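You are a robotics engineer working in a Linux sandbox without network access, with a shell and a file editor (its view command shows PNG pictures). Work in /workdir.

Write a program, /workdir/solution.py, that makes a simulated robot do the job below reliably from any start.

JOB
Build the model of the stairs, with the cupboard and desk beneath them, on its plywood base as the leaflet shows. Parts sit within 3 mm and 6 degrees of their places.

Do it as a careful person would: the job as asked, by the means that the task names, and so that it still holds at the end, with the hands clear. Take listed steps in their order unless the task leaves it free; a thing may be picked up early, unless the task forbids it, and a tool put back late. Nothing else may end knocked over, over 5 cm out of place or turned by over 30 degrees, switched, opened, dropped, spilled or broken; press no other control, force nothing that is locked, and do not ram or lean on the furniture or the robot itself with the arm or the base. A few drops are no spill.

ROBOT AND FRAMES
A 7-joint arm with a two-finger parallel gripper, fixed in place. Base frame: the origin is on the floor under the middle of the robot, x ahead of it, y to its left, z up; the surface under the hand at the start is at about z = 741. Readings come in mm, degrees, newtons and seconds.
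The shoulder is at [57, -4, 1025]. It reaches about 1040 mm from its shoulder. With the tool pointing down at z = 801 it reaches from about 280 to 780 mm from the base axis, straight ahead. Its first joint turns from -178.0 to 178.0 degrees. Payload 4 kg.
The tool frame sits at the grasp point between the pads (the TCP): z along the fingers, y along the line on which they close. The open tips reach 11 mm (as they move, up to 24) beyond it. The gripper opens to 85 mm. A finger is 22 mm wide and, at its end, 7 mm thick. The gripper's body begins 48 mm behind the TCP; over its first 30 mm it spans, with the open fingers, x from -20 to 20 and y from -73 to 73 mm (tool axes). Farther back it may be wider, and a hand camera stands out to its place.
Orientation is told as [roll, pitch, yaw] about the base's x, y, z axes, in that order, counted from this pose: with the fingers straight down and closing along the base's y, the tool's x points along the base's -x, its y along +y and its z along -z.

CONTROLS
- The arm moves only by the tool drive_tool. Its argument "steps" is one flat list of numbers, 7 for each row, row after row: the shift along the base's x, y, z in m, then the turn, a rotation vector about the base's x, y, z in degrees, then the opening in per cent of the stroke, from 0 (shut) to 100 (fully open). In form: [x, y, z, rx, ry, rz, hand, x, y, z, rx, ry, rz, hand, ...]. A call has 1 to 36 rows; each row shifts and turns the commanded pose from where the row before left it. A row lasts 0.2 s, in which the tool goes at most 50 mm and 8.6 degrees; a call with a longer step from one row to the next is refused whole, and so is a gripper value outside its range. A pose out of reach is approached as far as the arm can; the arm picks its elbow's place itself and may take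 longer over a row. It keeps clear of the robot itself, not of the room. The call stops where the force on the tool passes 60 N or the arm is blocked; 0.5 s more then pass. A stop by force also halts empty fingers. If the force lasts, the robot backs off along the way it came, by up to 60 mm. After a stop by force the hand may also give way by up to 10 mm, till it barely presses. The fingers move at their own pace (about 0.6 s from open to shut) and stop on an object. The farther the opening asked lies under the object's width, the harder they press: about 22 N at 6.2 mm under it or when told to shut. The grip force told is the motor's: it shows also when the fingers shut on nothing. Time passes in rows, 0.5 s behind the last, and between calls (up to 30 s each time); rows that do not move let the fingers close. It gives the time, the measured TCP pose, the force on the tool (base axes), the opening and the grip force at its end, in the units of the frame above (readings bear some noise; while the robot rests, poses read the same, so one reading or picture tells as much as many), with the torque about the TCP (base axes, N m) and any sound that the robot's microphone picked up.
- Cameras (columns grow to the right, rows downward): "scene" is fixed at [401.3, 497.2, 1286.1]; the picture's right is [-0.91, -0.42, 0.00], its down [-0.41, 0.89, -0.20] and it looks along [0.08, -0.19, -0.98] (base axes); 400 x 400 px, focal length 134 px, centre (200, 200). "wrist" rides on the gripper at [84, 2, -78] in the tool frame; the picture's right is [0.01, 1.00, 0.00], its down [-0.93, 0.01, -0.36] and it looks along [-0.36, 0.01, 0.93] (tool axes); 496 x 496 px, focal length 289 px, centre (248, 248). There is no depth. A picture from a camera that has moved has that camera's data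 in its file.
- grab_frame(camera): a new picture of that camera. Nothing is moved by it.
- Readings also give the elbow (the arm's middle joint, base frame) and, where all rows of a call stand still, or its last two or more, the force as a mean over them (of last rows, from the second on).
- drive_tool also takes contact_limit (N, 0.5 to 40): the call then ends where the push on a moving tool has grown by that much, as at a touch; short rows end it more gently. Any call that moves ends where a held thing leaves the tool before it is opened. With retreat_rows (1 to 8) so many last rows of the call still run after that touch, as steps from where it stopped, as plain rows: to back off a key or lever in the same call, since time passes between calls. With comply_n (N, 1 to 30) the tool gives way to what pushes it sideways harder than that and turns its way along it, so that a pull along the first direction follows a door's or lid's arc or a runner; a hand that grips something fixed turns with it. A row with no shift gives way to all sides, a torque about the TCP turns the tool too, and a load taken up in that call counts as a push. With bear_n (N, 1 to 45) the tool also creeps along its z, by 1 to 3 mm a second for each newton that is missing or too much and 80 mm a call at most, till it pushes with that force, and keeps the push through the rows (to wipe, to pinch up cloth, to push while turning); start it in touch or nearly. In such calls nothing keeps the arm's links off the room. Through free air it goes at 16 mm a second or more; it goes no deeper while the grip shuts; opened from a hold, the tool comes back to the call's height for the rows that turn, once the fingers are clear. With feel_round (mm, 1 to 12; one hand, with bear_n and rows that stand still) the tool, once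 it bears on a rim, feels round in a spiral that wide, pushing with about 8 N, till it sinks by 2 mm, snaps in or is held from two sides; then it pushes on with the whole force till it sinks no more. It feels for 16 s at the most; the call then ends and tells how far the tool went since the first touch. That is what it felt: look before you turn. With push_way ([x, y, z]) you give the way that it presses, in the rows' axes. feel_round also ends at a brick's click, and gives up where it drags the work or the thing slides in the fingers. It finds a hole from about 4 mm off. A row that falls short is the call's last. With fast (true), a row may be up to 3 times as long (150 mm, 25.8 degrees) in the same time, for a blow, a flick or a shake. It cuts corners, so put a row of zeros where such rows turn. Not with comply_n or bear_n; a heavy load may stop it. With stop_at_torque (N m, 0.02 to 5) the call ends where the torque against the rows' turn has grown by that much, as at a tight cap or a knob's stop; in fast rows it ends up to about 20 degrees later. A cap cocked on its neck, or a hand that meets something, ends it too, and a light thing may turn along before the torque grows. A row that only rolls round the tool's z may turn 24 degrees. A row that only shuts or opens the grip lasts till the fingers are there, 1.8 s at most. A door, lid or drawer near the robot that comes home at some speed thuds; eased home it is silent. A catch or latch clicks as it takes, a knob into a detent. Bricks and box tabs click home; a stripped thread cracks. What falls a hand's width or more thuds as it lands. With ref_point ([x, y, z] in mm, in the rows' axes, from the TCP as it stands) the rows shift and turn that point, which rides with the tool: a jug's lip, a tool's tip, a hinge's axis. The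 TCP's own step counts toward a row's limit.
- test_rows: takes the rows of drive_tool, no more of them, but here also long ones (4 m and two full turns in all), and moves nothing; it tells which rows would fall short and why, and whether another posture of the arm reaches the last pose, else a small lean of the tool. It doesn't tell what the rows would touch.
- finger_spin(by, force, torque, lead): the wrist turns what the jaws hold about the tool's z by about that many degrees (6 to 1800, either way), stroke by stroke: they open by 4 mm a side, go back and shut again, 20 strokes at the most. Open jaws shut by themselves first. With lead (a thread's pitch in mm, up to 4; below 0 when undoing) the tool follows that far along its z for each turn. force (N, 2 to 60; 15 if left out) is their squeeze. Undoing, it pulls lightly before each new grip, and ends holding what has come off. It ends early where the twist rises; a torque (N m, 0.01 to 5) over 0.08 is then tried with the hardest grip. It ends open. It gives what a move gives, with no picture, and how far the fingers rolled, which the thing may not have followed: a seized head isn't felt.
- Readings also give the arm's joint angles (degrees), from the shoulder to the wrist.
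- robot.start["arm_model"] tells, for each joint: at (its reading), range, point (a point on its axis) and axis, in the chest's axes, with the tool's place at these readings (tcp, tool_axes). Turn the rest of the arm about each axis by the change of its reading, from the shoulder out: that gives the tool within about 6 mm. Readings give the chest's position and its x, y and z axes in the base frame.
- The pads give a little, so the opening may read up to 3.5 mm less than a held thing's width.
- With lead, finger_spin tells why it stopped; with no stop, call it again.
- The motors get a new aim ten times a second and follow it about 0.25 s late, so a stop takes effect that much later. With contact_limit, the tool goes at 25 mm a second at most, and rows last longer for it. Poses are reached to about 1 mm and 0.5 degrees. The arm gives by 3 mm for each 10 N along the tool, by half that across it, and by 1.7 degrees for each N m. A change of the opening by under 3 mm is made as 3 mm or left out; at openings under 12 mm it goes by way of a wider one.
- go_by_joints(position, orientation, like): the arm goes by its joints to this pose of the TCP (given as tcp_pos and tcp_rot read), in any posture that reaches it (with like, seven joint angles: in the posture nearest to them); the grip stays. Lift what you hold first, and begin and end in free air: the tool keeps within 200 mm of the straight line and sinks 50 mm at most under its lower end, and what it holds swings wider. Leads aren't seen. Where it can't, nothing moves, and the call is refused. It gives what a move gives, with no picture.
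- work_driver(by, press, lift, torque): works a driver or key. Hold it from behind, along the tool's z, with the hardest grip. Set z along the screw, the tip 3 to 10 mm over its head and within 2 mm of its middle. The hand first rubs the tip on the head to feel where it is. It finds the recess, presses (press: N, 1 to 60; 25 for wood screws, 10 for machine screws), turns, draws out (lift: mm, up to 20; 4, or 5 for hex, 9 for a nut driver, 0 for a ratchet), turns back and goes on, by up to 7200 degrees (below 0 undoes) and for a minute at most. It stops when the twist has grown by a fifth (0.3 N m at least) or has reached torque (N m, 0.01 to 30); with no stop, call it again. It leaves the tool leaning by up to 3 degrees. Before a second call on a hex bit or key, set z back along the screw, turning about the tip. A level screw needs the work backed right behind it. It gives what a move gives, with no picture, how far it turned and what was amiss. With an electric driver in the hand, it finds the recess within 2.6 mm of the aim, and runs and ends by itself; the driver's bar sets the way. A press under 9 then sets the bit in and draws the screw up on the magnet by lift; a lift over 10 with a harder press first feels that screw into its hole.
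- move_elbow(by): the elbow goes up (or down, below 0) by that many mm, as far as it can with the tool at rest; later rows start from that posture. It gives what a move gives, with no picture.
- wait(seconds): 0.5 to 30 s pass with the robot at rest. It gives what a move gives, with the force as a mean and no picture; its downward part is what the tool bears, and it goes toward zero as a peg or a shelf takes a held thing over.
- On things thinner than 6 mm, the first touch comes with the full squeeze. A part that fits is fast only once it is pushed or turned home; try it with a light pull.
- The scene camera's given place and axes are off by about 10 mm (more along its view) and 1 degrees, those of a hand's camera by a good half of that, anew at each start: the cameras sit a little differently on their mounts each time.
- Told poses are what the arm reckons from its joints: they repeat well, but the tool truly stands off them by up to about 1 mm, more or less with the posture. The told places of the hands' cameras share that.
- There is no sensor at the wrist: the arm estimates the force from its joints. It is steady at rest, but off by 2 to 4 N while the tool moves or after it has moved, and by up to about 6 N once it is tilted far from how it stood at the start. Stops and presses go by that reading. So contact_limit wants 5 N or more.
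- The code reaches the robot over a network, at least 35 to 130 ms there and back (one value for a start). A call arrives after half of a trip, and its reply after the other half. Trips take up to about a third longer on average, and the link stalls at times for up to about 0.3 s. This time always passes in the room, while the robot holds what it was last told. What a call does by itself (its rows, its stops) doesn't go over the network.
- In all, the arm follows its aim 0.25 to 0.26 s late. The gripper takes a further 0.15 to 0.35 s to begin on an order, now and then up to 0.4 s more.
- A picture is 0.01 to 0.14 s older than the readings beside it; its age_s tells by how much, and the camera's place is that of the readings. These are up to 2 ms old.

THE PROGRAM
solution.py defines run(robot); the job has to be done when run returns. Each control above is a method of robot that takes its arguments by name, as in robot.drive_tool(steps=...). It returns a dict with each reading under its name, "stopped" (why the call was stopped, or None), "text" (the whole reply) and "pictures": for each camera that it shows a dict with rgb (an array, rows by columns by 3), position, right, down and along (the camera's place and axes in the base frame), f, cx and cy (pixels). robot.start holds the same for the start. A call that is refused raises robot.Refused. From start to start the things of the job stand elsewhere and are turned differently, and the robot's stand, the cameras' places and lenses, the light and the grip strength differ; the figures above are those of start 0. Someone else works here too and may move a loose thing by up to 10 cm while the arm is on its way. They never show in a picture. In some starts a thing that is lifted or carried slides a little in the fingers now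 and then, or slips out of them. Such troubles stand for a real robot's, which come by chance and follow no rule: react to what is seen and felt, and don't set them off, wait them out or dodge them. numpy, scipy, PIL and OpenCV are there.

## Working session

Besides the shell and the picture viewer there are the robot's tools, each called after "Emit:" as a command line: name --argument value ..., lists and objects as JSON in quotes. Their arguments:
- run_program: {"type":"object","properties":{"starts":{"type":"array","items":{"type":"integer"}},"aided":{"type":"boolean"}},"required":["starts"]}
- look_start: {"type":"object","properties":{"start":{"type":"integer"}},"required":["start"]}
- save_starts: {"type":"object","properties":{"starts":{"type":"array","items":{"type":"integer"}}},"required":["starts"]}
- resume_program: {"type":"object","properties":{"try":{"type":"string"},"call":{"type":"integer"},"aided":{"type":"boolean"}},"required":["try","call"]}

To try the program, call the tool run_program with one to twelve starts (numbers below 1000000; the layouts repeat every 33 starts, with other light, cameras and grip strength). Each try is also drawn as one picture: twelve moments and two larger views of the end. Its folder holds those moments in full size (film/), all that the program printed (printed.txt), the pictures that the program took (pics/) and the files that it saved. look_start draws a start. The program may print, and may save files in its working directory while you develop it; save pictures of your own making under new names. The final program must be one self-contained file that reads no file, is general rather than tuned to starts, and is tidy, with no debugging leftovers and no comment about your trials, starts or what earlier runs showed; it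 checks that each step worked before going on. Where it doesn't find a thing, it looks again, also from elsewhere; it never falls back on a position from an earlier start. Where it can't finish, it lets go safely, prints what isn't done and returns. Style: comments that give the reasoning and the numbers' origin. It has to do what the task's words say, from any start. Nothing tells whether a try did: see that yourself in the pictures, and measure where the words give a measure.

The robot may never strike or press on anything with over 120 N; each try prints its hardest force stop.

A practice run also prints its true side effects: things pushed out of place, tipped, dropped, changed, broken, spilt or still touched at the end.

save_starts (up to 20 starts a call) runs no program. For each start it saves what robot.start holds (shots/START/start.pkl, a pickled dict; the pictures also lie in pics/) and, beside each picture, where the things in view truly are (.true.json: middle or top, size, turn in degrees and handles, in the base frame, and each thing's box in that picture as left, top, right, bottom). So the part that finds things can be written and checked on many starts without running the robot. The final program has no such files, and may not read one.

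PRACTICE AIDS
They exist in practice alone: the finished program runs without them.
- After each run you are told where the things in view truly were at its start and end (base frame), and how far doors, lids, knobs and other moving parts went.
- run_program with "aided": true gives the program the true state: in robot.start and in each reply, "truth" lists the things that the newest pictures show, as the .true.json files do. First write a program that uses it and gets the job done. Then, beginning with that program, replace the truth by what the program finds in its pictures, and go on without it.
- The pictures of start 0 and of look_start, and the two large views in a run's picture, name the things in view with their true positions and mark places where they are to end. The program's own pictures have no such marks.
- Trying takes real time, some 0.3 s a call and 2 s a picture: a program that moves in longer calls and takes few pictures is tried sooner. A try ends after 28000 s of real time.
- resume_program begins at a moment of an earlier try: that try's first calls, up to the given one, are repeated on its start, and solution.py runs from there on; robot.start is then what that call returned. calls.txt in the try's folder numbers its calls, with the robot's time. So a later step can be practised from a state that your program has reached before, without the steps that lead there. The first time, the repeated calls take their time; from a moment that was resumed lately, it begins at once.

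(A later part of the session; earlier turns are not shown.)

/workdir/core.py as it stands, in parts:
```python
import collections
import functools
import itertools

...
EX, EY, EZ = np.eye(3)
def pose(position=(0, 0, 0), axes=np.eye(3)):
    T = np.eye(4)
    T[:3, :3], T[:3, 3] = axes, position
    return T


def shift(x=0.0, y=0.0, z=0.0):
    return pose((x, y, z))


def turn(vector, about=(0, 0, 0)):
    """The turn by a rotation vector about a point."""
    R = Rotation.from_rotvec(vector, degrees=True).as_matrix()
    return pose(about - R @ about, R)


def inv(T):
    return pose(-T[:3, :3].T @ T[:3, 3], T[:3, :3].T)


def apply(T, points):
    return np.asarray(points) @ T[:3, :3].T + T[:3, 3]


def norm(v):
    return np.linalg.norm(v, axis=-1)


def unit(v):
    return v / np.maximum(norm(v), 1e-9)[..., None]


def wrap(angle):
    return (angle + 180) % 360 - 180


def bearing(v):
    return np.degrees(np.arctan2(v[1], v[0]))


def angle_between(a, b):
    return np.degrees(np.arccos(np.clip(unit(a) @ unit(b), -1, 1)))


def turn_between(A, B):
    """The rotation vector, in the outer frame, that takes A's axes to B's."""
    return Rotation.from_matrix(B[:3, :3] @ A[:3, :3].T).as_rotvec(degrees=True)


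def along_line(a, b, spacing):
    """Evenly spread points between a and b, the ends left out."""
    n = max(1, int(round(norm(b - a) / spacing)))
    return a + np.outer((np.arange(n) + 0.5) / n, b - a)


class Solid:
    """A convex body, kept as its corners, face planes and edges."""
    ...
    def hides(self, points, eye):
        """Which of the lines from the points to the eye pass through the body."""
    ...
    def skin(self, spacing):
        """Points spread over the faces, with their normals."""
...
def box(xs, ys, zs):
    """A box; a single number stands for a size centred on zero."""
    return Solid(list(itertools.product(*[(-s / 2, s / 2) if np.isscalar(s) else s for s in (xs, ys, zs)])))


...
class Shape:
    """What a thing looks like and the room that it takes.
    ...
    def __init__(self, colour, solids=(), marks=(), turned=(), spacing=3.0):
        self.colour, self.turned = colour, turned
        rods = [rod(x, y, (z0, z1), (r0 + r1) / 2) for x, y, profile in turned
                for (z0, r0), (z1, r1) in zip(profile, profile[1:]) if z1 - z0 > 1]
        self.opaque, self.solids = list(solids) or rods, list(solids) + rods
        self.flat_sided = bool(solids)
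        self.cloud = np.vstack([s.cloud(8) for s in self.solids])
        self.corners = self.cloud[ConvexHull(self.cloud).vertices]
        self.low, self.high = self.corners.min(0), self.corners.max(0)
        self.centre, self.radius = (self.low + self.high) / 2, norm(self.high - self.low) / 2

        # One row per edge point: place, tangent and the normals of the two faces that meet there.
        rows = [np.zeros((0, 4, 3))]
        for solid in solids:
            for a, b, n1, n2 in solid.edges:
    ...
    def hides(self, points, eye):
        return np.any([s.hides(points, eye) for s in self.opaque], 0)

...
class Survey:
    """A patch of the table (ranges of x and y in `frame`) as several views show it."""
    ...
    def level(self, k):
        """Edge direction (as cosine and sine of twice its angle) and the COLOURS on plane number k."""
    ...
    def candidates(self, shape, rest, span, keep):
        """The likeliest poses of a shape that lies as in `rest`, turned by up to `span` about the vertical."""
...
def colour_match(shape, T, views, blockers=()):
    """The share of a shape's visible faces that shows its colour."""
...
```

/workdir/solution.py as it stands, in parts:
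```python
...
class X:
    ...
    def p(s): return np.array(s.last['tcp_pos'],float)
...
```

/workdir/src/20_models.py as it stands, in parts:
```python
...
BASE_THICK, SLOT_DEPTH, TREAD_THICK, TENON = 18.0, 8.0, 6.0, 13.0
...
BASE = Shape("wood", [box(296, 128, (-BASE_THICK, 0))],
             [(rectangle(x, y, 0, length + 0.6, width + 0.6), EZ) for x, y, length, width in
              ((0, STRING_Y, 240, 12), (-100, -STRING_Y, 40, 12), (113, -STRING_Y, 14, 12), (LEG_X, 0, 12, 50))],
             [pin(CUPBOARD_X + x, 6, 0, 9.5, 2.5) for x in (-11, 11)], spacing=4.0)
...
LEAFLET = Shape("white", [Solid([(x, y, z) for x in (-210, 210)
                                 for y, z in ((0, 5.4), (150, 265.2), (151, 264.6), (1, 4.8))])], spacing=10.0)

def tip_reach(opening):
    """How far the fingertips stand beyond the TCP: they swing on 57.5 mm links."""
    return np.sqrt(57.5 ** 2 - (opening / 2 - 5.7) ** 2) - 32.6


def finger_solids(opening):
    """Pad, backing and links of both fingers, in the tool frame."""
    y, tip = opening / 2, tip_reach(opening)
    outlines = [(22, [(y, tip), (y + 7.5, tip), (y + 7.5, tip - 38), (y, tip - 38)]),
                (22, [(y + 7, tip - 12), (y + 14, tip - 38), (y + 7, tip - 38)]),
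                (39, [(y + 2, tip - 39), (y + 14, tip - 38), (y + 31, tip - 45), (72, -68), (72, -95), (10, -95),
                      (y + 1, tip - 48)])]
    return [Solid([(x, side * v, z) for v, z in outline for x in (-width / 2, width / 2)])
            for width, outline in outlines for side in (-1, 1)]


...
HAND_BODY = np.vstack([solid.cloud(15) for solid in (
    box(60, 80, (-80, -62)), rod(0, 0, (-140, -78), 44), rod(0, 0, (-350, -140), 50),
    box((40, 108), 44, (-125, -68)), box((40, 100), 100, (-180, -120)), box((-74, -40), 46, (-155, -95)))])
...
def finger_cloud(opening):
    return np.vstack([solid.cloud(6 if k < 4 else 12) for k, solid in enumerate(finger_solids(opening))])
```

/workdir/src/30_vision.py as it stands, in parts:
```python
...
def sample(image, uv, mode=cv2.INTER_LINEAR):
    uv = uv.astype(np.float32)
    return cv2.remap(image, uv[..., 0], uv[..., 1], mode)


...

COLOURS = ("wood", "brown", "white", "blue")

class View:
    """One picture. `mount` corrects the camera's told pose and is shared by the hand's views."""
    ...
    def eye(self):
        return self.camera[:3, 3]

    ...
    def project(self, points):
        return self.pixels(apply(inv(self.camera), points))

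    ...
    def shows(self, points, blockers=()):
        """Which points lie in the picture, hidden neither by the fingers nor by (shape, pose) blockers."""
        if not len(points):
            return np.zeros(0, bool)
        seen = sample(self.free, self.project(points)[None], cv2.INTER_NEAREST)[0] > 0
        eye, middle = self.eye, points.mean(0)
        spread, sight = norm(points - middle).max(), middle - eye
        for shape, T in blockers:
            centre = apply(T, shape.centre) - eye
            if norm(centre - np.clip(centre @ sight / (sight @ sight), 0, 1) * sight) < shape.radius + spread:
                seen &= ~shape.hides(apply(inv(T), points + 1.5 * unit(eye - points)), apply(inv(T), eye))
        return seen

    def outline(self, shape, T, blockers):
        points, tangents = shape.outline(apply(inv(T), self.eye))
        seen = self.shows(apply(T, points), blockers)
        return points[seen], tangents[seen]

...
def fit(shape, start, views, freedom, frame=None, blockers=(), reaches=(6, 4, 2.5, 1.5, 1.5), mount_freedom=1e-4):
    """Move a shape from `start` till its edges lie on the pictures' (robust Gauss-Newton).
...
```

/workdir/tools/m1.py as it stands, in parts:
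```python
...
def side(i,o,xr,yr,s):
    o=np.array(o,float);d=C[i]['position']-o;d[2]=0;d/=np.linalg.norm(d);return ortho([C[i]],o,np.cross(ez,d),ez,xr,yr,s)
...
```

View /workdir/runs/005_start1/film.png

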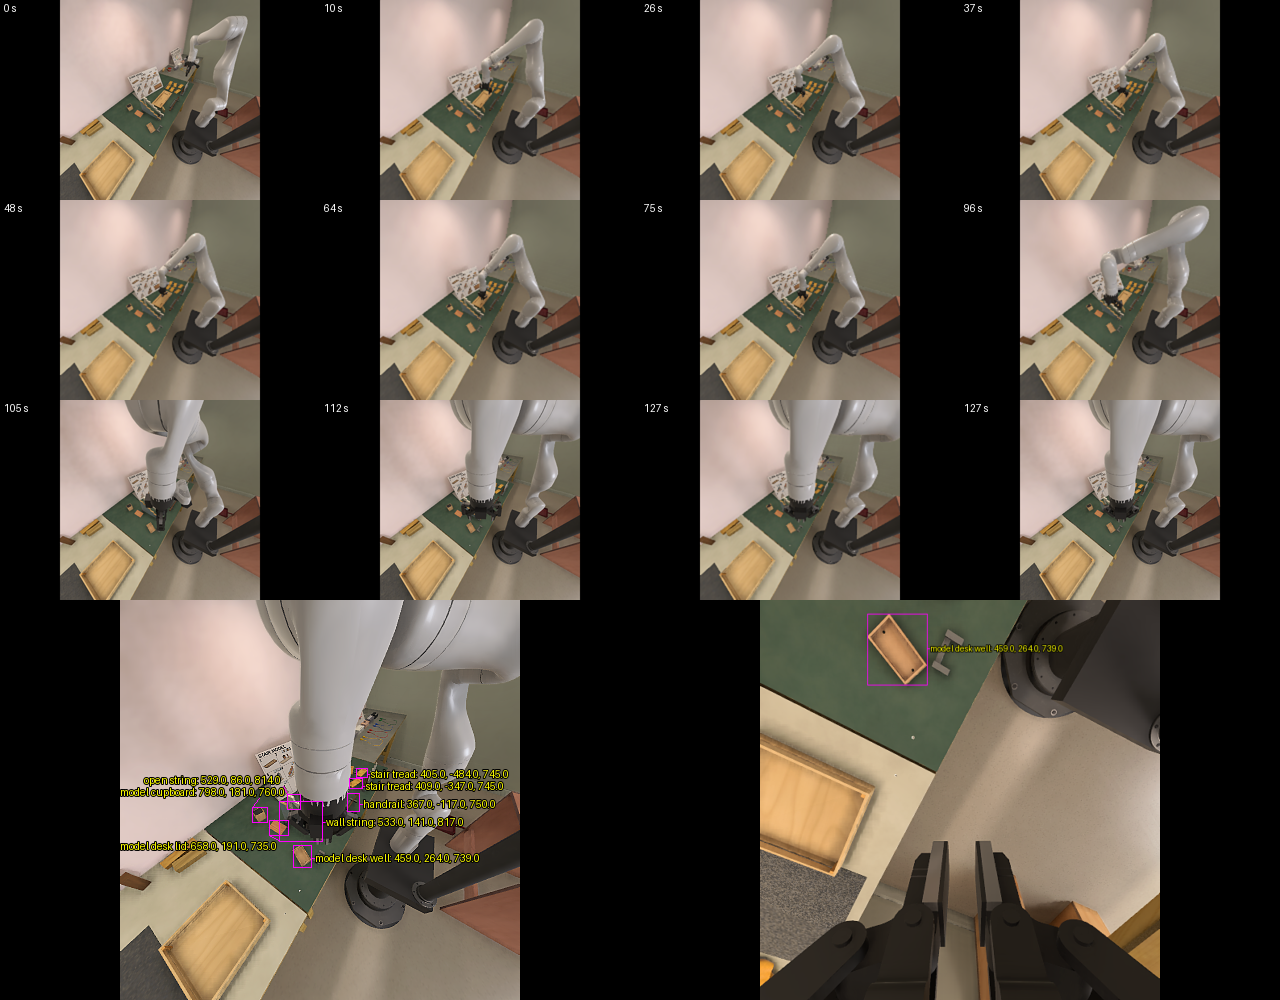

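```bash
cd /workdir && python3 - <<'E'
s=open('src/20_models.py').read()
s=s.replace('''

def tip_reach(opening):''','''

def fitting(x, y, length, width, height):
    return box((x - length / 2, x + length / 2), (y - width / 2, y + width / 2), (-BASE_THICK, height - BASE_THICK))


# The racks are fixed to the bench like the base, so they are given in the model frame.
MAT_X, MAT_Y = (-550, 530), (-250, 430)
POST_RACK = Shape("white", [fitting(303.5, -180, 242, 32, 22)])
RACKS = [POST_RACK] + [Shape("white", bars, spacing=10.0) for bars in (
    [fitting(x, -15, 10, 220, 10) for x in (210, 260, 340, 390)] + [fitting(300, 91, 190, 10, 5)],
    [fitting(-243, y, 87, 18, 18) for y in (-121, 93)] + [fitting(-243, -14, 15, 196, 6)],
    [fitting(x, -165, 12, 50, 12) for x in (-70, 70)] + [fitting(0, -145, 128, 10, 5)],
    [fitting(x, -179, 10, 30, 15) for x in (-376, -326)] + [fitting(-351, -169, 40, 10, 5)])]
# The wall, and room for whatever stands on the bench beyond the mat's ends.
SURROUNDINGS = [Shape("white", [solid], spacing=100.0) for solid in (
    fitting(0, MAT_Y[1] + 100, 1600, 200, 900),
    fitting(MAT_X[0] - 170, 90, 300, 680, 80), fitting(MAT_X[1] + 170, 90, 300, 680, 80))]


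def tip_reach(opening):''')
s=s.replace('''    y, tip = opening / 2, tip_reach(opening)
    outlines''','''    y, tip = opening / 2, tip_reach(opening)
    knuckle = 64 + 0.11 * opening
    outlines''').replace('''(y + 31, tip - 45), (72, -68), (72, -95), (10, -95),
                      (y + 1, tip - 48)])]''','''(y + 31, tip - 45), (knuckle, tip - 80),
                      (knuckle, tip - 96), (40, -95), (10, -95), (y + 1, tip - 48)])]''')
open('src/20_models.py','w').write(s)
s=open('src/10_geometry.py').read()
s=s.replace("s.cloud(8) for s in self.solids","s.cloud(max(8, spacing)) for s in self.solids")
open('src/10_geometry.py','w').write(s)
E
cat > src/50_arm.py <<'E'
# ----------------------------------------------------------------------------
# The arm. Its lengths and joint ranges are those of robot.start["arm_model"].
# ----------------------------------------------------------------------------

SHOULDER = np.array([60.0, 0.0, 1025.0])
UPPER_ARM, FOREARM, HAND = 421.0, 314.4, 309.5
LONGEST, SHORTEST = 716.0, 275.0       # shoulder to wrist, with the elbow well off both its stops
STROKE = 85.0
FINGERS_DOWN = turn(180 * EX)


def hand_axes(heading, lean=0.0):
    """Fingers down and the camera's side towards `heading`; then leant over to that side."""
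    return turn(heading * EZ) @ turn(lean * EY) @ FINGERS_DOWN


def wrist_of(T):
    return apply(T, -HAND * EZ) - SHOULDER


def posture(T):
    """The joint angles, and the elbow's place, that give a pose with the elbow straight up."""
    wrist = wrist_of(T)
    d = np.clip(norm(wrist), UPPER_ARM - FOREARM + 1, UPPER_ARM + FOREARM - 1)
    at_shoulder, at_wrist = (np.degrees(np.arccos((a * a + d * d - b * b) / (2 * a * d)))
                             for a, b in ((UPPER_ARM, FOREARM), (FOREARM, UPPER_ARM)))
    j1, j2, j4 = bearing(wrist), angle_between(wrist, EZ) - at_shoulder, at_shoulder + at_wrist
    upper = turn(j1 * EZ) @ turn(j2 * EY)
    M = inv(upper @ turn(j4 * EY)) @ T
    joints = [j1, j2, 0.0, j4, -bearing(M[:2, 2]), angle_between(M[:3, 2], EZ), bearing(M[2, :2])]
    return joints, SHOULDER + UPPER_ARM * upper[:3, 2]


def slack(T):
    """How far a pose lies inside the arm's reach, in mm or degrees; below 0 it is outside."""
    wrist, (_, _, _, _, j5, j6, j7) = wrist_of(T), posture(T)[0]
    return min(LONGEST - norm(wrist), norm(wrist) - SHORTEST, norm(wrist[:2]) - 170,
               150 - abs(j5), 113 - j6, j6 - 15, 172 - abs(j7))


def within_reach(T):
    """The pose, drawn in or pushed out at its height till the wrist can be there."""
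    wrist = wrist_of(T)
    near, far = (np.sqrt(max(d ** 2 - wrist[2] ** 2, 170 ** 2)) for d in (SHORTEST, LONGEST))
    return shift(*(unit(wrist[:2]) * np.clip(norm(wrist[:2]), near, far) - wrist[:2])) @ T


def blend(A, B, share):
    return pose(A[:3, 3] + share * (B - A)[:3, 3], (turn(share * turn_between(A, B)) @ A)[:3, :3])


def straight(A, B, step):
    """Poses from A to B that are `step` mm apart; a degree counts as 5 mm."""
    n = int(max(norm((B - A)[:3, 3]), 5 * norm(turn_between(A, B))) / step) + 1
    return [blend(A, B, (k + 1) / n) for k in range(n)]


def swing(A, B, step):
    """Like straight, but round the shoulder, and never turning the hand through its last joint's stop."""
    def split(T):
        out = T[:3, 3] - SHOULDER
        radial = turn(-bearing(out) * EZ) @ T
        tilt = unit(np.cross(-EZ, radial[:3, 2])) * angle_between(-EZ, radial[:3, 2])
        j7 = posture(T)[0][6]
        return np.r_[norm(out[:2]), out[2], bearing(out), j7 + wrap(bearing((turn(-tilt) @ radial)[:2, 0]) - j7), tilt]

    def join(q):
        return pose(SHOULDER) @ turn(q[2] * EZ) @ shift(q[0], 0, q[1]) @ turn(q[4:]) @ hand_axes(q[3])
    a, b = split(A), split(B)
    d = b - a
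    length = max(norm([d[0], d[1], np.radians(d[2]) * max(a[0], b[0])]), 5 * (abs(d[2] + d[3]) + norm(d[4:])))
    n = int(length / step) + 1
    return [within_reach(join(a + d * (k + 1) / n)) for k in range(n)]


class Arm:
    """The robot's controls. Rows are steps from the commanded pose, which is tracked here as `aim`."""

    def __init__(self, robot):
        self.robot, self.mount = robot, np.eye(4)
        self.note(robot.start)
        self.aim, self.grip = self.tool, min(self.opening, STROKE)
        self.camera = inv(self.tool) @ View(self.picture("wrist")).told

    def note(self, reply):
        turned = Rotation.from_euler("xyz", reply["tcp_rot"], degrees=True).as_matrix()
        self.tool = pose(reply["tcp_pos"], turned @ np.diag([-1.0, 1.0, -1.0]))
        self.opening, self.force = reply["opening"], np.array(reply["force"])
        self.joints, self.elbow, self.stopped = reply["joint angles"], np.array(reply["elbow"]), reply["stopped"]

    def picture(self, camera):
        return self.robot.grab_frame(camera=camera)["pictures"][camera]

    def view(self):
        view = View(self.picture("wrist"), self.mount, opening=self.opening)
        self.tool = view.tool = view.told @ inv(self.camera)    # the camera's axes are told with more digits
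        return view

    def drive(self, path, **options):
        """Go through the poses, a row each where the limits allow. False if the arm was stopped on the way."""
        rows = []
        for goal in path:
            for T in straight(self.aim, goal, 42):
                rows.append([*(T - self.aim)[:3, 3] / 1000, *turn_between(self.aim, T), 100 * self.grip / STROKE])
                self.aim = T
        for first in range(0, len(rows), 36):
            self.note(self.robot.drive_tool(steps=np.ravel(rows[first:first + 36]).tolist(), **options))
            if self.stopped:
                self.aim = self.tool
                return False
        return True

    def glide(self, path, **options):
        """Drive through free air and come to rest.

        There the tool lands within some tenths of a millimetre of its aim, which keeps the tracking true.
        """
        arrived = self.drive(path + path[-1:], **options)
        lost = norm((self.tool - self.aim)[:3, 3]) > 2.5 or norm(turn_between(self.aim, self.tool)) > 1.2
        self.aim = blend(self.aim, self.tool, 1.0 if lost else 0.3)
        return arrived and not lost

    def set_grip(self, opening):
        self.grip = float(np.clip(opening, 0, STROKE))
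        self.drive([self.aim] * 3)


E
cat > src/60_bench.py <<'E'
# ----------------------------------------------------------------------------
# Moving among the things on the bench.
# ----------------------------------------------------------------------------

class Trouble(Exception):
    """A step did not work as planned."""


class Room:
    """Clearance tests against (shape, pose) obstacles and the bench top, whose pose is `top`."""

    ENOUGH = 20.0

    def __init__(self, obstacles, top):
        self.obstacles, self.level = obstacles, inv(top)[2]
        corners = [apply(T, shape.corners) for shape, T in obstacles]
        self.low = np.array([c.min(0) for c in corners]) - self.ENOUGH
        self.high = np.array([c.max(0) for c in corners]) + self.ENOUGH

    def height(self, points):
        return (points @ self.level[:3]).min() + self.level[3]

    def gap(self, points):
        least = self.ENOUGH
        for k in np.flatnonzero(((self.low < points.max(0)) & (self.high > points.min(0))).all(1)):
            shape, T = self.obstacles[k]
            local = apply(inv(T), points)
            local = local[((local > shape.low - least) & (local < shape.high + least)).all(1)]
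            if len(local):
                least = min(least, shape.distance(local).min())
        return least

    def arm_gap(self, T):
        """For the hand's body and the forearm. Their sizes are estimates, so 6 mm are taken off."""
        axis = along_line(wrist_of(T) + SHOULDER, posture(T)[1], 25)
        points = np.vstack([apply(T, HAND_BODY)] + [axis + 50 * side for side in (EX, -EX, EY, -EY, EZ, -EZ)])
        return min(self.gap(points), self.height(points)) - 6

    def hand_gap(self, T, cloud):
        """For the whole arm, with `cloud` for the fingers and what they hold."""
        points = apply(T, cloud)
        return min(self.gap(points), self.height(points), self.arm_gap(T))


class Mover:
    """Knows where things are and takes the hand from place to place without touching them."""

    def __init__(self, robot, parts):
        self.arm, self.parts = Arm(robot), parts
        self.base = self.leaflet = None
        self.held = self.in_hand = None      # the part between the fingers and its pose in the tool frame
        self.unknown = []                    # space that has not been looked at yet

    @property
    def top(self):
        return self.base @ shift(z=-BASE_THICK)

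    def things(self, but=()):
        """The base, the leaflet and the parts at rest, as (shape, pose)."""
        found = [(BASE, self.base), (LEAFLET, self.leaflet)]
        found += [(p.shape, p.pose) for p in self.parts if p is not self.held and p not in but]
        return [(shape, T) for shape, T in found if T is not None]

    def room(self, but=()):
        fixed = [(shape, self.base) for shape in RACKS + SURROUNDINGS + self.unknown]
        return Room(self.things(but) + fixed, self.top)

    def load(self):
        fingers = finger_cloud(round(max(self.arm.opening, self.arm.grip)))
        return fingers if self.held is None else np.vstack([fingers, apply(self.in_hand, self.held.shape.cloud)])

    def route(self, goal):
        """Up, across and down, as low as leaves 12 mm all round. None if there is no such way."""
        room, cloud, start = self.room(), self.load(), self.arm.aim

        def free(A, B, margin):
            return all(slack(T) > least and room.hand_gap(T, cloud) > margin for T in swing(A, B, 14))
        least = min(slack(start), 0) - 3
        leaving, arriving = (min(room.hand_gap(T, cloud) - 1.5, 5) for T in (start, goal))
        for height in np.arange(min(start[2, 3], goal[2, 3]), self.top[2, 3] + 480, 15):
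            A, B = (within_reach(shift(z=max(height - T[2, 3], 0)) @ T) for T in (start, goal))
            if free(A, B, 12):
                return [start, A, B, goal] if free(start, A, leaving) and free(goal, B, arriving) else None
        return None

    def travel(self, goal, corners=None):
        for _ in range(3):
            corners = corners or self.route(goal)
            if corners is None:
                raise Trouble("there is no free way for the arm")
            path = []
            for A, B in zip(corners, corners[1:]):
                if not np.allclose(A, B):
                    leg = swing(A, B, 40 if self.held is None else 30)
                    path += leg + leg[-1:]        # a still row, or the lagging arm would cut the corner
            arrived = self.arm.glide(path or [goal])
            self.raise_elbow()
            if arrived:
                return
            corners = None
        raise Trouble("the arm does not get to its place")

    def raise_elbow(self):
        """The elbow swings aside near a joint's stop and stays there; the reach tests want it up."""
        arm = self.arm
        sunk = posture(arm.tool)[1][2] - arm.elbow[2]
        if sunk > 25 and slack(arm.tool) > 20:
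            with contextlib.suppress(arm.robot.Refused):
                arm.note(arm.robot.move_elbow(by=float(sunk)))

    def look_at(self, point, distance, heading, slant=21.0, target=None):
        """A picture of a point, from as near to the wanted viewpoint as reach and room allow.

        The camera stands on the `heading` side and looks down `slant` off the vertical (21 with the fingers
        straight down). Viewpoints from which the `target` part is hidden are passed over.
        """
        room, cloud, camera = self.room(), self.load(), self.arm.camera @ self.arm.mount
        blockers = self.things([target])
        sights = np.array([point]) if target is None else apply(target.pose, target.shape.skin[::5])
        choices = itertools.product(range(-180, 180, 20), (0, -10, -21, -35, -50, 12), (0, 30, 70, 120, 190))
        cost = {c: abs(c[0]) / 40 + abs(c[1]) / 12 + c[2] / 40 for c in choices}
        best = (np.inf, None)
        for choice in sorted(cost, key=cost.get):
            if cost[choice] >= best[0]:
                break
            T = hand_axes(heading + choice[0], slant + choice[1] - 21)
            T = pose(point - apply(T @ camera, (distance + choice[2]) * EZ)) @ T
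            if slack(T) > 2 and room.hand_gap(T, cloud) > 13:
                hidden = np.mean(~in_sight(sights, (T @ camera)[:3, 3], blockers))
                if cost[choice] + 8 * hidden < best[0]:
                    corners = self.route(T)
                    best = (cost[choice] + 8 * hidden, corners) if corners else best
        if best[1] is None:
            raise Trouble("the camera cannot be brought there")
        self.travel(best[1][-1], best[1])
        return self.arm.view()


E
python3 - <<'E'
s=open('/workdir/src/30_vision.py').read()
old=s[s.index("        seen = sample(self.free, self.project(points)[None], cv2.INTER_NEAREST)[0] > 0\n"):s.index("    def outline(self, shape, T, blockers):")]
s=s.replace(old,'''        inside = sample(self.free, self.project(points)[None], cv2.INTER_NEAREST)[0] > 0
        return inside & in_sight(points, self.eye, blockers)

''')
s=s.replace('''COLOURS = (''','''def in_sight(points, eye, blockers):
    """Which points no (shape, pose) blocker hides from the eye."""
    seen, middle = np.ones(len(points), bool), points.mean(0)
    spread, sight = norm(points - middle).max(), middle - eye
    for shape, T in blockers:
        centre = apply(T, shape.centre) - eye
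        if norm(centre - np.clip(centre @ sight / (sight @ sight), 0, 1) * sight) < shape.radius + spread:
            seen &= ~shape.hides(apply(inv(T), points + 1.5 * unit(eye - points)), apply(inv(T), eye))
    return seen


COLOURS = (''')
open('/workdir/src/30_vision.py','w').write(s)
s=open('/workdir/src/10_geometry.py').read()
s=s.replace("import collections\n","import collections\nimport contextlib\n")
open('/workdir/src/10_geometry.py','w').write(s)
E
cat > src/70_finder.py <<'E'
# ----------------------------------------------------------------------------
# Getting to know the bench: the base, the camera's mount, the leaflet, the parts.
# ----------------------------------------------------------------------------

# Till they have been found, parts as high as a string may stand anywhere round the base, and the leaflet behind it.
UNSEEN = [Shape("white", [solid], spacing=100.0) for solid in (
    fitting(-360, 90, 380, 680, 170), fitting(350, 90, 360, 680, 115), fitting(0, -170, 340, 160, 115),
    Solid([(x, y, z - BASE_THICK) for x in (-380, 380) for y, z in ((70, 0), (220, 270), (430, 270), (430, 0))]))]


class Finder(Mover):

    def heading(self, angle):
        """A bearing in the model frame as a bearing in the robot's."""
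        return bearing(self.base[:2, 0]) + angle

    def unfold(self):
        """Start from the elbow-up posture, high over the bench, with the camera on the hand's far side."""
        arm = self.arm
        azimuth = bearing(arm.tool[:3, 3] - SHOULDER)
        high = apply(turn(azimuth * EZ), (400, 0, 70)) + SHOULDER
        arm.glide([shift(z=high[2] - arm.aim[2, 3]) @ arm.aim])
        T = pose(high) @ hand_axes(azimuth)
        arm.note(arm.robot.go_by_joints(position=high.tolist(), orientation=[0.0, 0.0, float(wrap(azimuth + 180))],
                                        like=[float(j) for j in posture(T)[0]]))
        arm.aim = arm.tool

    def find_base(self):
        """Roughly, from the fixed camera; if that fails, with the hand's camera from all along the bench."""
        def best_in(views):
            survey = Survey(views, shift(z=741), (50, 800), (-450, 750))
            fits = [fit(BASE, T @ turn(half * EZ), views, [9, 9, 10, 0.5, 0.5, 3], reaches=(3, 2, 1.5, 1.5))
                    for T in survey.candidates(BASE, shift(z=BASE_THICK), 360, 5) for half in (0, 180)]
            return max(((f.support * colour_match(BASE, f.pose, views), f.pose) for f in fits
                        if apply(inv(f.pose), SHOULDER)[1] < 0), key=lambda scored: scored[0])
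        score, self.base = best_in([View(self.arm.picture("scene"))])
        self.unfold()
        self.unknown = UNSEEN

    def refit_base(self, views, freedom, mount_freedom, reaches=(6, 4, 2.5, 1.5, 1.5)):
        found = fit(BASE, self.base, views, freedom, pose(self.base[:3, 3]), self.things()[1:], reaches, mount_freedom)
        self.base, self.arm.mount[:] = found.pose, self.arm.mount @ found.mount
        return found

    def calibrate(self):
        """The camera sits some 5 mm off its told place. Views of the base from all sides show by how much."""
        arm = self.arm
        self.base = pose(self.base[:3, 3]) @ turn(self.heading(0) * EZ)
        views = [self.look_at(self.base[:3, 3], 310, self.heading(90))]
        starts = [self.base @ shift(x, y) for x in (-24, -8, 8, 24) for y in (-24, -12, 0, 12, 24)]
        self.base = max((fit(BASE, T, views, [15, 15, 15, 0.3, 0.3, 3], reaches=(10, 6, 4, 2.5, 1.5)) for T in starts),
                        key=lambda f: f.support).pose
        for x, distance, angle, slant in ((0, 310, 220, 21), (-30, 290, 170, 5), (0, 300, -40, 21), (40, 240, 10, 40),
                                          (-50, 215, 0, 21), (60, 215, 90, 21), (55, 215, 180, 21)):
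            views.append(self.look_at(apply(self.base, x * EX), distance, self.heading(angle), slant))
            self.refit_base(views, [5, 5, 5, 0.05, 0.05, 1], [5, 5, 5, 0.7, 0.7, 0.7], (14, 10, 6, 4, 2.5, 1.5))
        return views


E
cat > build.sh <<'E'
#!/bin/sh
# build.sh [dev file]: core.py = the program; solution.py = program (+ dev file)
cd /workdir; cat src/*.py > core.py
if [ -n "$1" ]; then cat core.py tools/devlog.py "$@" > solution.py; else cp core.py solution.py; fi
E
cat > tools/devlog.py <<'E'


# ---- DEV ----
import pickle, time, traceback, os
np.set_printoptions(precision=2,suppress=True,linewidth=200)
LOG=[]
def ps(T): return f"{T[:3,3]} {Rotation.from_matrix(T[:3,:3]).as_euler('xyz',degrees=True)}"
class Spy:
    def __init__(s,r): s.r=r; s.n=0; s.start=r.start; s.Refused=r.Refused; s.verbose=False; s.last=r.start; s.truth=None
    def __getattr__(s,k):
        f=getattr(s.r,k)
        def g(**kw):
            s.n+=1
            try: o=f(**kw)
            except s.r.Refused as e: print('REFUSED',k,e); raise
            if o.get('truth') is not None: s.truth=o['truth']
            if k!='grab_frame': s.last=o
            if o.get('stopped') or k not in('grab_frame','drive_tool'): print(f'  [{s.n}]',k,o.get('stopped'),o.get('joint angles') if k!='drive_tool' else '')
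            for key in o:
                if 'sound' in key or 'heard' in key: print(f'  [{s.n}] SOUND',o[key])
            return o
        return g
_view=Arm.view
def _logged(self):
    v=_view(self); v.id=len(LOG)
    LOG.append(dict(jpg=cv2.imencode('.jpg',v.rgb,[1,95,cv2.IMWRITE_JPEG_SAMPLING_FACTOR,cv2.IMWRITE_JPEG_SAMPLING_FACTOR_444])[1],f=v.f,told=v.told,tool=v.tool,opening=v.opening,mount=self.mount.copy(),call=self.robot.n,truth=self.robot.truth))
    return v
Arm.view=_logged
E
cat > tools/e1.py <<'E'
def run(robot):
    robot=Spy(robot);t0=time.time()
    m=Finder(robot,[]);arm=m.arm;X={}
    try:
        m.find_base();print(ps(m.base))
        V=m.calibrate();print(ps(m.base),ps(arm.mount),robot.last['t'],time.time()-t0)
        X['touch']=[]
        for x,y,h in ((45,-10,180),(-60,0,0)):
            arm.grip=0
            T=m.base@shift(x,y,tip_reach(0)+20)@hand_axes(h)
            m.travel(T);print(arm.force,ps(inv(arm.aim)@arm.tool))
            arm.drive(straight(arm.aim,shift(z=-14)@T,4)+straight(shift(z=-14)@T,shift(z=-34)@T,1.),contact_limit=6)
            print('touch',apply(inv(m.base)@arm.tool,tip_reach(0)*EZ),arm.force,arm.opening);X['touch'].append(arm.tool);print(robot.last['text'])
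            arm.glide([T]);print(ps(inv(arm.aim)@arm.tool))
        arm.grip=85
        for x,y in [(x,-130) for x in (0,-220,-420)]+[(x,110) for x in (-420,-220,0,200,380)]+[(380,-130),(200,-130)]:
            P=apply(m.top,(x,y,0));v=m.look_at(P,340,bearing(P-SHOULDER),8);print(x,y,apply(inv(m.top),v.eye),arm.joints,np.array(posture(arm.tool)[0]),robot.last['t'],time.time()-t0)
    except Exception: traceback.print_exc();print(traceback.format_exc())
    pickle.dump(dict(X,log=LOG,base=m.base,mount=arm.mount),open('log.pkl','wb'))
E
./build.sh tools/e1.py && python3 -c "
import time;t=time.time()
from solution import *
print(time.time()-t,len(HAND_BODY),len(finger_cloud(40)))
T=pose([347.1,-397.4,1000.3],np.diag([-1.,1,-1]));print(posture(T))
"
```

```text
0.3571591377258301 1296 772
([np.float64(-54.15392545309292), np.float64(26.732547624751547), 0.0, np.float64(80.13032840124148), np.float64(-0.0), np.float64(73.13712397400697), np.float64(-125.84607454690709)], array([ 170.9 , -153.51, 1401.  ]))
```

Emit:
run_program --starts '[15,0]' --aided true

```text
start 15: the program ran to its end; ended at 86 s after 48 calls; force stops 0; side effects: none; picture: runs/006_start15/film.png
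truly, at the start (base frame, mm): model cupboard middle [142.0, 652.0, 761.0], turned -148.0 degrees; model desk leg middle [191.0, 429.0, 760.0], turned -38.0 degrees; model desk well middle [292.0, 784.0, 740.0], turned 115.0 degrees; model desk lid middle [158.0, 837.0, 736.0], turned 5.0 degrees; wall string middle [250.0, 560.0, 818.0], turned -129.0 degrees; open string middle [207.0, 595.0, 815.0], turned -129.0 degrees; stair tread middle [543.0, 233.0, 746.0], turned 52.0 degrees; newel post middle [567.0, 91.0, 791.0], turned -39.0 degrees; stair tread middle [654.0, 113.0, 746.0], turned 67.0 degrees; baluster middle [536.0, 117.0, 785.0], turned -39.0 degrees; stair tread middle [606.0, 297.0, 746.0], turned 50.0 degrees; baluster middle [468.0, 173.0, 785.0], turned -39.0 degrees; stair tread middle [701.0, 171.0, 746.0], turned 53.0 degrees; baluster middle [504.0, 143.0, 785.0], turned -39.0 degrees; stair tread middle [601.0, 443.0, 736.0], turned 44.0 degrees; baluster middle [629.0, 40.0, 785.0], turned -39.0 degrees
truly, at the end (base frame, mm): model cupboard middle [142.0, 652.0, 761.0], turned -148.0 degrees; model desk leg middle [191.0, 429.0, 760.0], turned -38.0 degrees; model desk well middle [292.0, 784.0, 740.0], turned 115.0 degrees; model desk lid middle [158.0, 837.0, 736.0], turned 5.0 degrees; wall string middle [250.0, 560.0, 818.0], turned -129.0 degrees; open string middle [207.0, 595.0, 815.0], turned -129.0 degrees; stair tread middle [543.0, 233.0, 746.0], turned 52.0 degrees; newel post middle [567.0, 91.0, 791.0], turned -39.0 degrees; stair tread middle [654.0, 113.0, 746.0], turned 67.0 degrees; baluster middle [536.0, 117.0, 785.0], turned -39.0 degrees; stair tread middle [606.0, 297.0, 746.0], turned 50.0 degrees;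 baluster middle [468.0, 173.0, 785.0], turned -39.0 degrees; stair tread middle [701.0, 171.0, 746.0], turned 53.0 degrees; baluster middle [504.0, 143.0, 785.0], turned -39.0 degrees; stair tread middle [601.0, 443.0, 736.0], turned 44.0 degrees; baluster middle [629.0, 40.0, 785.0], turned -39.0 degrees
0, 0.0, 1.0]]
stopped in row 16: the force on the tool changed by as much as was asked; the commanded pose now lies on the row's line, as far along as the tool got
[-0.33  0.13  0.08] [0.03 0.26 0.23]
[-0.7  0.5  0.6] [ 0.06  0.41 -0.03] [ 0.11  0.09 -0.11]
  [27] drive_tool stopped in row 14: the force on the tool changed by as much as was asked; the commanded pose now lies on the row's line, as far along as the tool got 
touch [-60.12  -0.01  -1.66] [-0.6 -0.7  2.9] 0.0
t: 61.9
tcp_pos: [381.6, 476.5, 774.4]
tcp_rot: [0.0, 0.2, 140.7]
force: [-0.6, -0.7, 2.9]
torque: [0.07, -0.07, 0.04]
opening: 0.0
finger_force: 33.9
joint angles: [63.7, 52.4, 14.6, 77.7, -14.5, 51.7, -84.8]
elbow: [213.1, 297.0, 1280.0]
joints allow a turn about the tool's z of: [120.0, -310.0]
chest position: [-0.2, 0.0, 1025.0]
chest axes: [[1.0, 0.0, 0.0], [0.0, 1.0, 0.0], [0.0, 0.0, 1.0]]
stopped in row 14: the force on the tool changed by as much as was asked; the commanded pose now lies on the row's line, as far along as the tool got
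[-0.03 -0.14 -0.17] [0.04 0.09 0.24]
0 -130 [ -8.98 -70.38 334.78] [46.0, 14.0, -6.0, 104.9, 2.7, 48.3, -3.7] [ 51.07  13.8    0.   105.13   0.7   48.25  -1.89] 67.0 38.56099891662598
-220 -130 [-255.58  -80.7   334.95] [65.0, 21.0, -16.7, 95.9, 8.5, 51.4, -8.2] [77.38 19.91  0.   96.35  0.26 50.94 -1.13] 69.3 40.02016019821167
-420 -130 [-468.46  -94.35  334.67] [83.3, 36.1, -20.3, 71.9, 14.6, 61.2, -10.8] [94.47 34.39  0.   72.53  0.12 60.15 -1.08] 71.5 41.52764415740967
-420 110 [-429.54  104.75  339.48] [76.9, 51.6, -15.9, 45.0, 15.3, 61.9, -6.9] [82.5  50.45  0.   45.6   0.46 61.07 -0.49] 73.7 43.014352798461914
-220 110 [-247.48  163.45  334.82] [64.6, 53.0, -13.5, 37.9, 12.0, 76.8, -5.2] [68.69 52.2   0.   38.32  0.36 76.34 -0.87] 75.7 44.27696204185486
0 110 [ -9.85 169.84 333.96] [46.5, 46.6, -10.8, 50.4, 9.1, 70.5, -5.3] [50.85 46.03  0.   50.82  0.35 70.15 -0.99] 77.9 45.603447675704956
200 110 [207.33 170.49 334.4 ] [32.2, 52.3, -7.4, 38.5, 6.7, 76.5, -3.1] [34.54 51.92  0.   38.81  0.38 76.32 -0.79] 80.1 47.04594850540161
380 110 [372.06 115.82 339.95] [19.4, 48.1, -5.5, 50.4, 5.1, 58.8, -2.8] [21.67 47.84  0.   50.63  0.1  58.65 -0.47] 82.1 48.28800892829895
380 -130 [412.5  -77.79 334.76] [8.2, 32.1, -3.4, 76.5, 2.7, 58.7, -2.8] [10.41 31.94  0.   76.61  0.51 58.63 -1.32] 84.3 49.622467041015625
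200 -130 [216.31 -72.02 334.5 ] [19.5, 19.7, -9.5, 97.2, 5.2, 50.4, -5.5] [26.77 19.27  0.   97.43  0.69 50.24 -1.7 ] 86.3 51.010300159454346

start 0: the program ran to its end; ended at 82 s after 46 calls; force stops 0; side effects: none; picture: runs/006_start0/film.png
truly, at the start (base frame, mm): model cupboard middle [616.0, 556.0, 769.0], turned -145.0 degrees; model desk leg middle [241.0, 399.0, 768.0], turned -101.0 degrees; model desk well middle [337.0, 642.0, 748.0], turned 43.0 degrees; model desk lid middle [200.0, 604.0, 751.0], turned -174.0 degrees; wall string middle [417.0, 438.0, 824.0], turned -159.0 degrees; open string middle [391.0, 521.0, 820.0], turned -161.0 degrees; stair tread middle [441.0, 13.0, 754.0], turned 1.0 degrees; newel post middle [356.0, 18.0, 799.0], turned -77.0 degrees; stair tread middle [468.0, -158.0, 754.0], turned 13.0 degrees; baluster middle [366.0, -27.0, 793.0], turned -77.0 degrees; stair tread middle [517.0, 19.0, 754.0], turned -5.0 degrees; baluster middle [384.0, -107.0, 793.0], turned -77.0 degrees; stair tread middle [542.0, -120.0, 754.0], turned 20.0 degrees; baluster middle [393.0, -146.0, 793.0], turned -77.0 degrees; stair tread middle [603.0, 46.0, 754.0], turned 9.0 degrees; baluster middle [375.0, -68.0, 793.0], turned -77.0 degrees
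truly, at the end (base frame, mm): model cupboard middle [616.0, 556.0, 769.0], turned -145.0 degrees; model desk leg middle [241.0, 399.0, 768.0], turned -101.0 degrees; model desk well middle [337.0, 642.0, 748.0], turned 43.0 degrees; model desk lid middle [200.0, 604.0, 751.0], turned -174.0 degrees; wall string middle [417.0, 438.0, 824.0], turned -159.0 degrees; open string middle [391.0, 521.0, 820.0], turned -161.0 degrees; stair tread middle [441.0, 13.0, 754.0], turned 1.0 degrees; newel post middle [356.0, 18.0, 799.0], turned -77.0 degrees; stair tread middle [468.0, -158.0, 754.0], turned 13.0 degrees; baluster middle [366.0, -27.0, 793.0], turned -77.0 degrees; stair tread middle [517.0, 19.0, 754.0], turned -5.0 degrees; baluster middle [384.0, -107.0, 793.0], turned -77.0 degrees; stair tread middle [542.0, -120.0, 754.0], turned 20.0 degrees; baluster middle [393.0, -146.0, 793.0], turned -77.0 degrees; stair tread middle [603.0, 46.0, 754.0], turned 9.0 degrees; baluster middle [375.0, -68.0, 793.0], turned -77.0 degrees
, 1.0]]
stopped in row 16: the force on the tool changed by as much as was asked; the commanded pose now lies on the row's line, as far along as the tool got
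[ 0.19  0.13 -0.35] [ 0.11  0.05 -0.02]
[0.1 0.7 0.5] [ 0.12 -0.12 -0.04] [-0.25 -0.05  0.05]
  [25] drive_tool stopped in row 15: the force on the tool changed by as much as was asked; the commanded pose now lies on the row's line, as far along as the tool got 
touch [-59.96  -0.46  -2.04] [ 0.1 -0.1  2.1] 0.0
t: 56.8
tcp_pos: [474.2, 310.5, 782.6]
tcp_rot: [0.4, -0.1, 102.6]
force: [0.1, -0.1, 2.1]
torque: [0.18, -0.05, 0.03]
opening: 0.0
finger_force: 17.5
joint angles: [49.0, 46.8, 20.8, 90.9, -21.1, 46.5, -96.9]
elbow: [266.0, 229.0, 1310.9]
joints allow a turn about the tool's z of: [110.0, -340.0]
chest position: [0.1, -0.0, 1024.7]
chest axes: [[1.0, 0.0, 0.0], [0.0, 1.0, 0.0], [0.0, 0.0, 1.0]]
stopped in row 15: the force on the tool changed by as much as was asked; the commanded pose now lies on the row's line, as far along as the tool got
[ 0.16 -0.32 -0.11] [ 0.17 -0.12  0.05]
0 -130 [-18.04 -86.89 337.44] [35.5, 2.7, 0.0, 120.2, -0.7, 44.0, 1.5] [ 35.64   2.79   0.   120.08  -0.94  44.09   1.46] 62.5 35.53392505645752
-220 -130 [-254.51  -97.57  336.51] [51.6, 19.8, -10.5, 98.5, 4.9, 49.2, -4.0] [59.53 19.3   0.   98.76 -0.57 49.05  0.58] 64.7 36.961737394332886
-420 -130 [-460.48 -105.6   336.62] [65.9, 40.6, -10.9, 63.1, 7.8, 63.7, -4.2] [71.26 40.08  0.   63.32 -0.82 63.53  0.92] 66.9 38.36436867713928
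-420 110 [-411.38  101.4   340.17] [54.2, 50.5, -7.1, 47.6, 6.6, 58.9, -2.8] [56.88 50.26  0.   47.71 -0.36 58.87  0.27] 69.1 39.812546491622925
-220 110 [-245.62  148.79  336.96] [42.7, 44.0, -5.4, 55.9, 4.4, 67.2, -2.0] [45.06 43.83  0.   56.04 -0.09 67.25  0.24] 71.1 41.25162124633789
0 110 [-11.11 155.03 337.31] [25.4, 31.1, -2.1, 79.6, 0.9, 56.2, -0.3] [26.78 31.11  0.   79.51 -0.75 56.41  0.76] 73.3 42.73666000366211
200 110 [203.8  156.23 336.98] [9.8, 28.7, 3.5, 83.8, -2.2, 54.4, 2.1] [ 7.68 28.87  0.   83.47 -0.13 54.63  0.38] 75.3 44.123446226119995
380 110 [397.77 154.16 336.17] [-4.7, 34.4, 8.0, 73.9, -5.9, 59.3, 4.6] [-9.07 34.57  0.   73.45 -0.35 59.39  0.56] 77.3 45.40820097923279
380 -130 [405.16 -91.12 336.91] [-10.2, 7.2, 12.6, 115.3, -2.6, 44.5, 3.2] [-21.24   7.55   0.   114.77  -0.11  44.66   0.25] 79.7 46.88055443763733
200 -130 [206.96 -83.71 336.12] [3.4, -1.0, -0.4, 124.1, -0.3, 43.9, 1.1] [  3.93  -0.9    0.   124.03  -0.54  44.07   1.1 ] 81.7 48.18357825279236
```

```bash
cd /workdir && grep -A4 '^touch' runs/005_start1/printed.txt | grep -v STOP; for s in 0 15; do head -8 runs/006_start$s/printed.txt | cut -c1-200; done; head -12 runs/006_start0/calls.txt | cut -c1-200
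cat >> tools/dev.py <<'E'
def load(run):
    D=pickle.load(open(f'/workdir/runs/{run}/log.pkl','rb'));V=[]
    for l in D['log']:
        T=l['told'];rgb=cv2.imdecode(l['jpg'],1);v=View(dict(rgb=rgb,f=l['f'],cx=rgb.shape[1]/2,cy=rgb.shape[0]/2,position=T[:3,3],right=T[:3,0],down=T[:3,1],along=T[:3,2]),D['mount'],l['tool'],l['opening']);v.truth=l.get('truth');v.id=len(V);v.log=l;V.append(v)
    return D,V
E
cat > /tmp/a.py <<'E'
import sys;sys.path.insert(0,'/workdir/tools')
from dev import *
for s in (0,15):
    D,V=load(f'006_start{s}');c=pickle.load(open(f'shots/{s}/start.pkl','rb'))['pictures']['scene']['position']
    print([int(min(norm(np.vstack([along_line(wrist_of(T)+SHOULDER,e,5) for e in (posture(T)[1],T[:3,3])])-c).min() for T in swing(a.tool,b.tool,20))) for a,b in zip(V,V[1:])])
E
python3 /tmp/a.py
```

```text
touch 0 [0.3, -1.6, -0.6] [ 520.1 -100.4  773.9] [0.2, -0.3, 1.7] 51.9
    [ 520.2 -100.3  773.9] [-0.1, -0.1, 3.9]
    [ 520.2 -100.3  773.9] [-0.7, -0.1, 5.9]
    [ 520.2 -100.3  773.9] [-1.2, 0.1, 8.0]
    [ 520.2 -100.3  773.9] [-1.7, 0.2, 10.1]
--
touch 15 [1.4, -1.0, -0.3] [520.1 -99.8 774.4] [0.3, -0.9, 2.4] 60.6
    [520.1 -99.8 774.4] [-0.3, -0.8, 4.7]
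    [520.1 -99.8 774.4] [-0.8, -0.7, 6.6]
    [520.2 -99.8 774.3] [-1.4, -0.6, 8.7]
    [520.2 -99.8 774.3] [-2.1, -0.5, 10.7]
--
touch 50 [0.1, -0.4, 0.8] [520.2 -99.8 781.1] [0.5, 0.3, 2.6] 68.8
    [520.1 -99.6 781.2] [1.6, 2.0, 3.9]
    [520.  -99.6 781.1] [1.1, 1.9, 5.5]
    [520.5 -99.4 781. ] [0.5, 2.1, 7.4]
    [521.4 -99.5 780.4] [0.9, 2.0, 8.1]
--
touch 65 [-1.0, -1.0, 0.0] [ 519.2 -100.4  770.5] [-0.7, 0.2, 0.6] 78.0
    [ 519.1 -100.4  770.4] [-1.4, 0.2, 2.6]
    [ 519.7 -100.4  770.2] [-1.2, 0.3, 4.0]
    [ 519.7 -100.6  770.1] [-0.6, -0.1, 5.9]
    [ 519.7 -100.6  770.1] [-1.2, -0.1, 7.8]
--
touch 100 [-0.9, 0.1, -1.1] [ 519.8 -100.1  761.4] [-0.3, 0.0, 1.5] 88.9
    [ 519.8 -100.1  761.2] [-0.2, 0.0, 2.9]
    [ 520.  -100.1  761.1] [-0.5, 0.2, 4.9]
    [ 520.  -100.1  761.1] [-0.2, 0.8, 6.9]
    [ 520.  -100.1  761.1] [-0.6, 1.0, 8.8]
  [4] go_by_joints None [6.5, 12.1, -3.4, 83.8, 0.8, 84.2, -0.6]
[482.61 248.3  762.31] [ -0.01  -0.06 -77.43]
[487.63 252.1  760.  ] [ -0.04   0.03 -77.32] [ -3.9   -0.63 -12.09] [-0.2  -0.52  0.81] 40.2 24.51884126663208
[-0.1 -0.2  0.2] [ 0.09 -0.4   0.56] [ 0.11  0.05 -0.09]
  [22] drive_tool stopped in row 16: the force on the tool changed by as much as was asked; the commanded pose now lies on the row's line, as far along as the tool got 
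touch [ 45.23 -10.3   -2.  ] [0.  1.1 1. ] 0.0
t: 45.9
tcp_pos: [487.6, 205.7, 782.6]
  [4] go_by_joints None [-2.4, 12.0, 1.2, 83.8, -0.1, 84.3, 0.6]
[431.7  462.57 764.65] [ -0.     0.22 -39.43]
  [8] move_elbow None [44.2, 36.1, -15.4, 72.8, 9.3, 72.5, 120.5]
  [13] move_elbow None [57.3, 37.6, 20.9, 71.9, -13.0, 72.6, -116.0]
[428.09 438.24 751.51] [ -0.16  -0.07 -39.46] [-0.36  1.45  3.13] [ 0.28 -0.2  -0.18] 45.2 26.96831703186035
[-1.4 -1.2  1. ] [ 0.12 -0.42 -0.06] [-0.04 -0.09 -0.11]
  [24] drive_tool stopped in row 16: the force on the tool changed by as much as was asked; the commanded pose now lies on the row's line, as far along as the tool got 
touch [ 44.76 -10.12  -1.51] [-1.5 -2.   1.7] 0.0
1 0.0 s grab_frame
2 0.1 s grab_frame
3 3.6 s drive_tool
4 11.9 s go_by_joints
5 14.2 s drive_tool
6 14.3 s grab_frame
7 18.8 s drive_tool
8 18.8 s grab_frame
9 21.6 s drive_tool
10 21.7 s grab_frame
11 28.5 s drive_tool
12 28.5 s grab_frame
[249, 255, 273, 282, 225, 230, 336, 314, 187, 140, 33, 28, 125, 307, 459, 554, 486]
[307, 320, 370, 378, 344, 347, 405, 384, 287, 261, 192, 163, 183, 332, 475, 561, 523]
```

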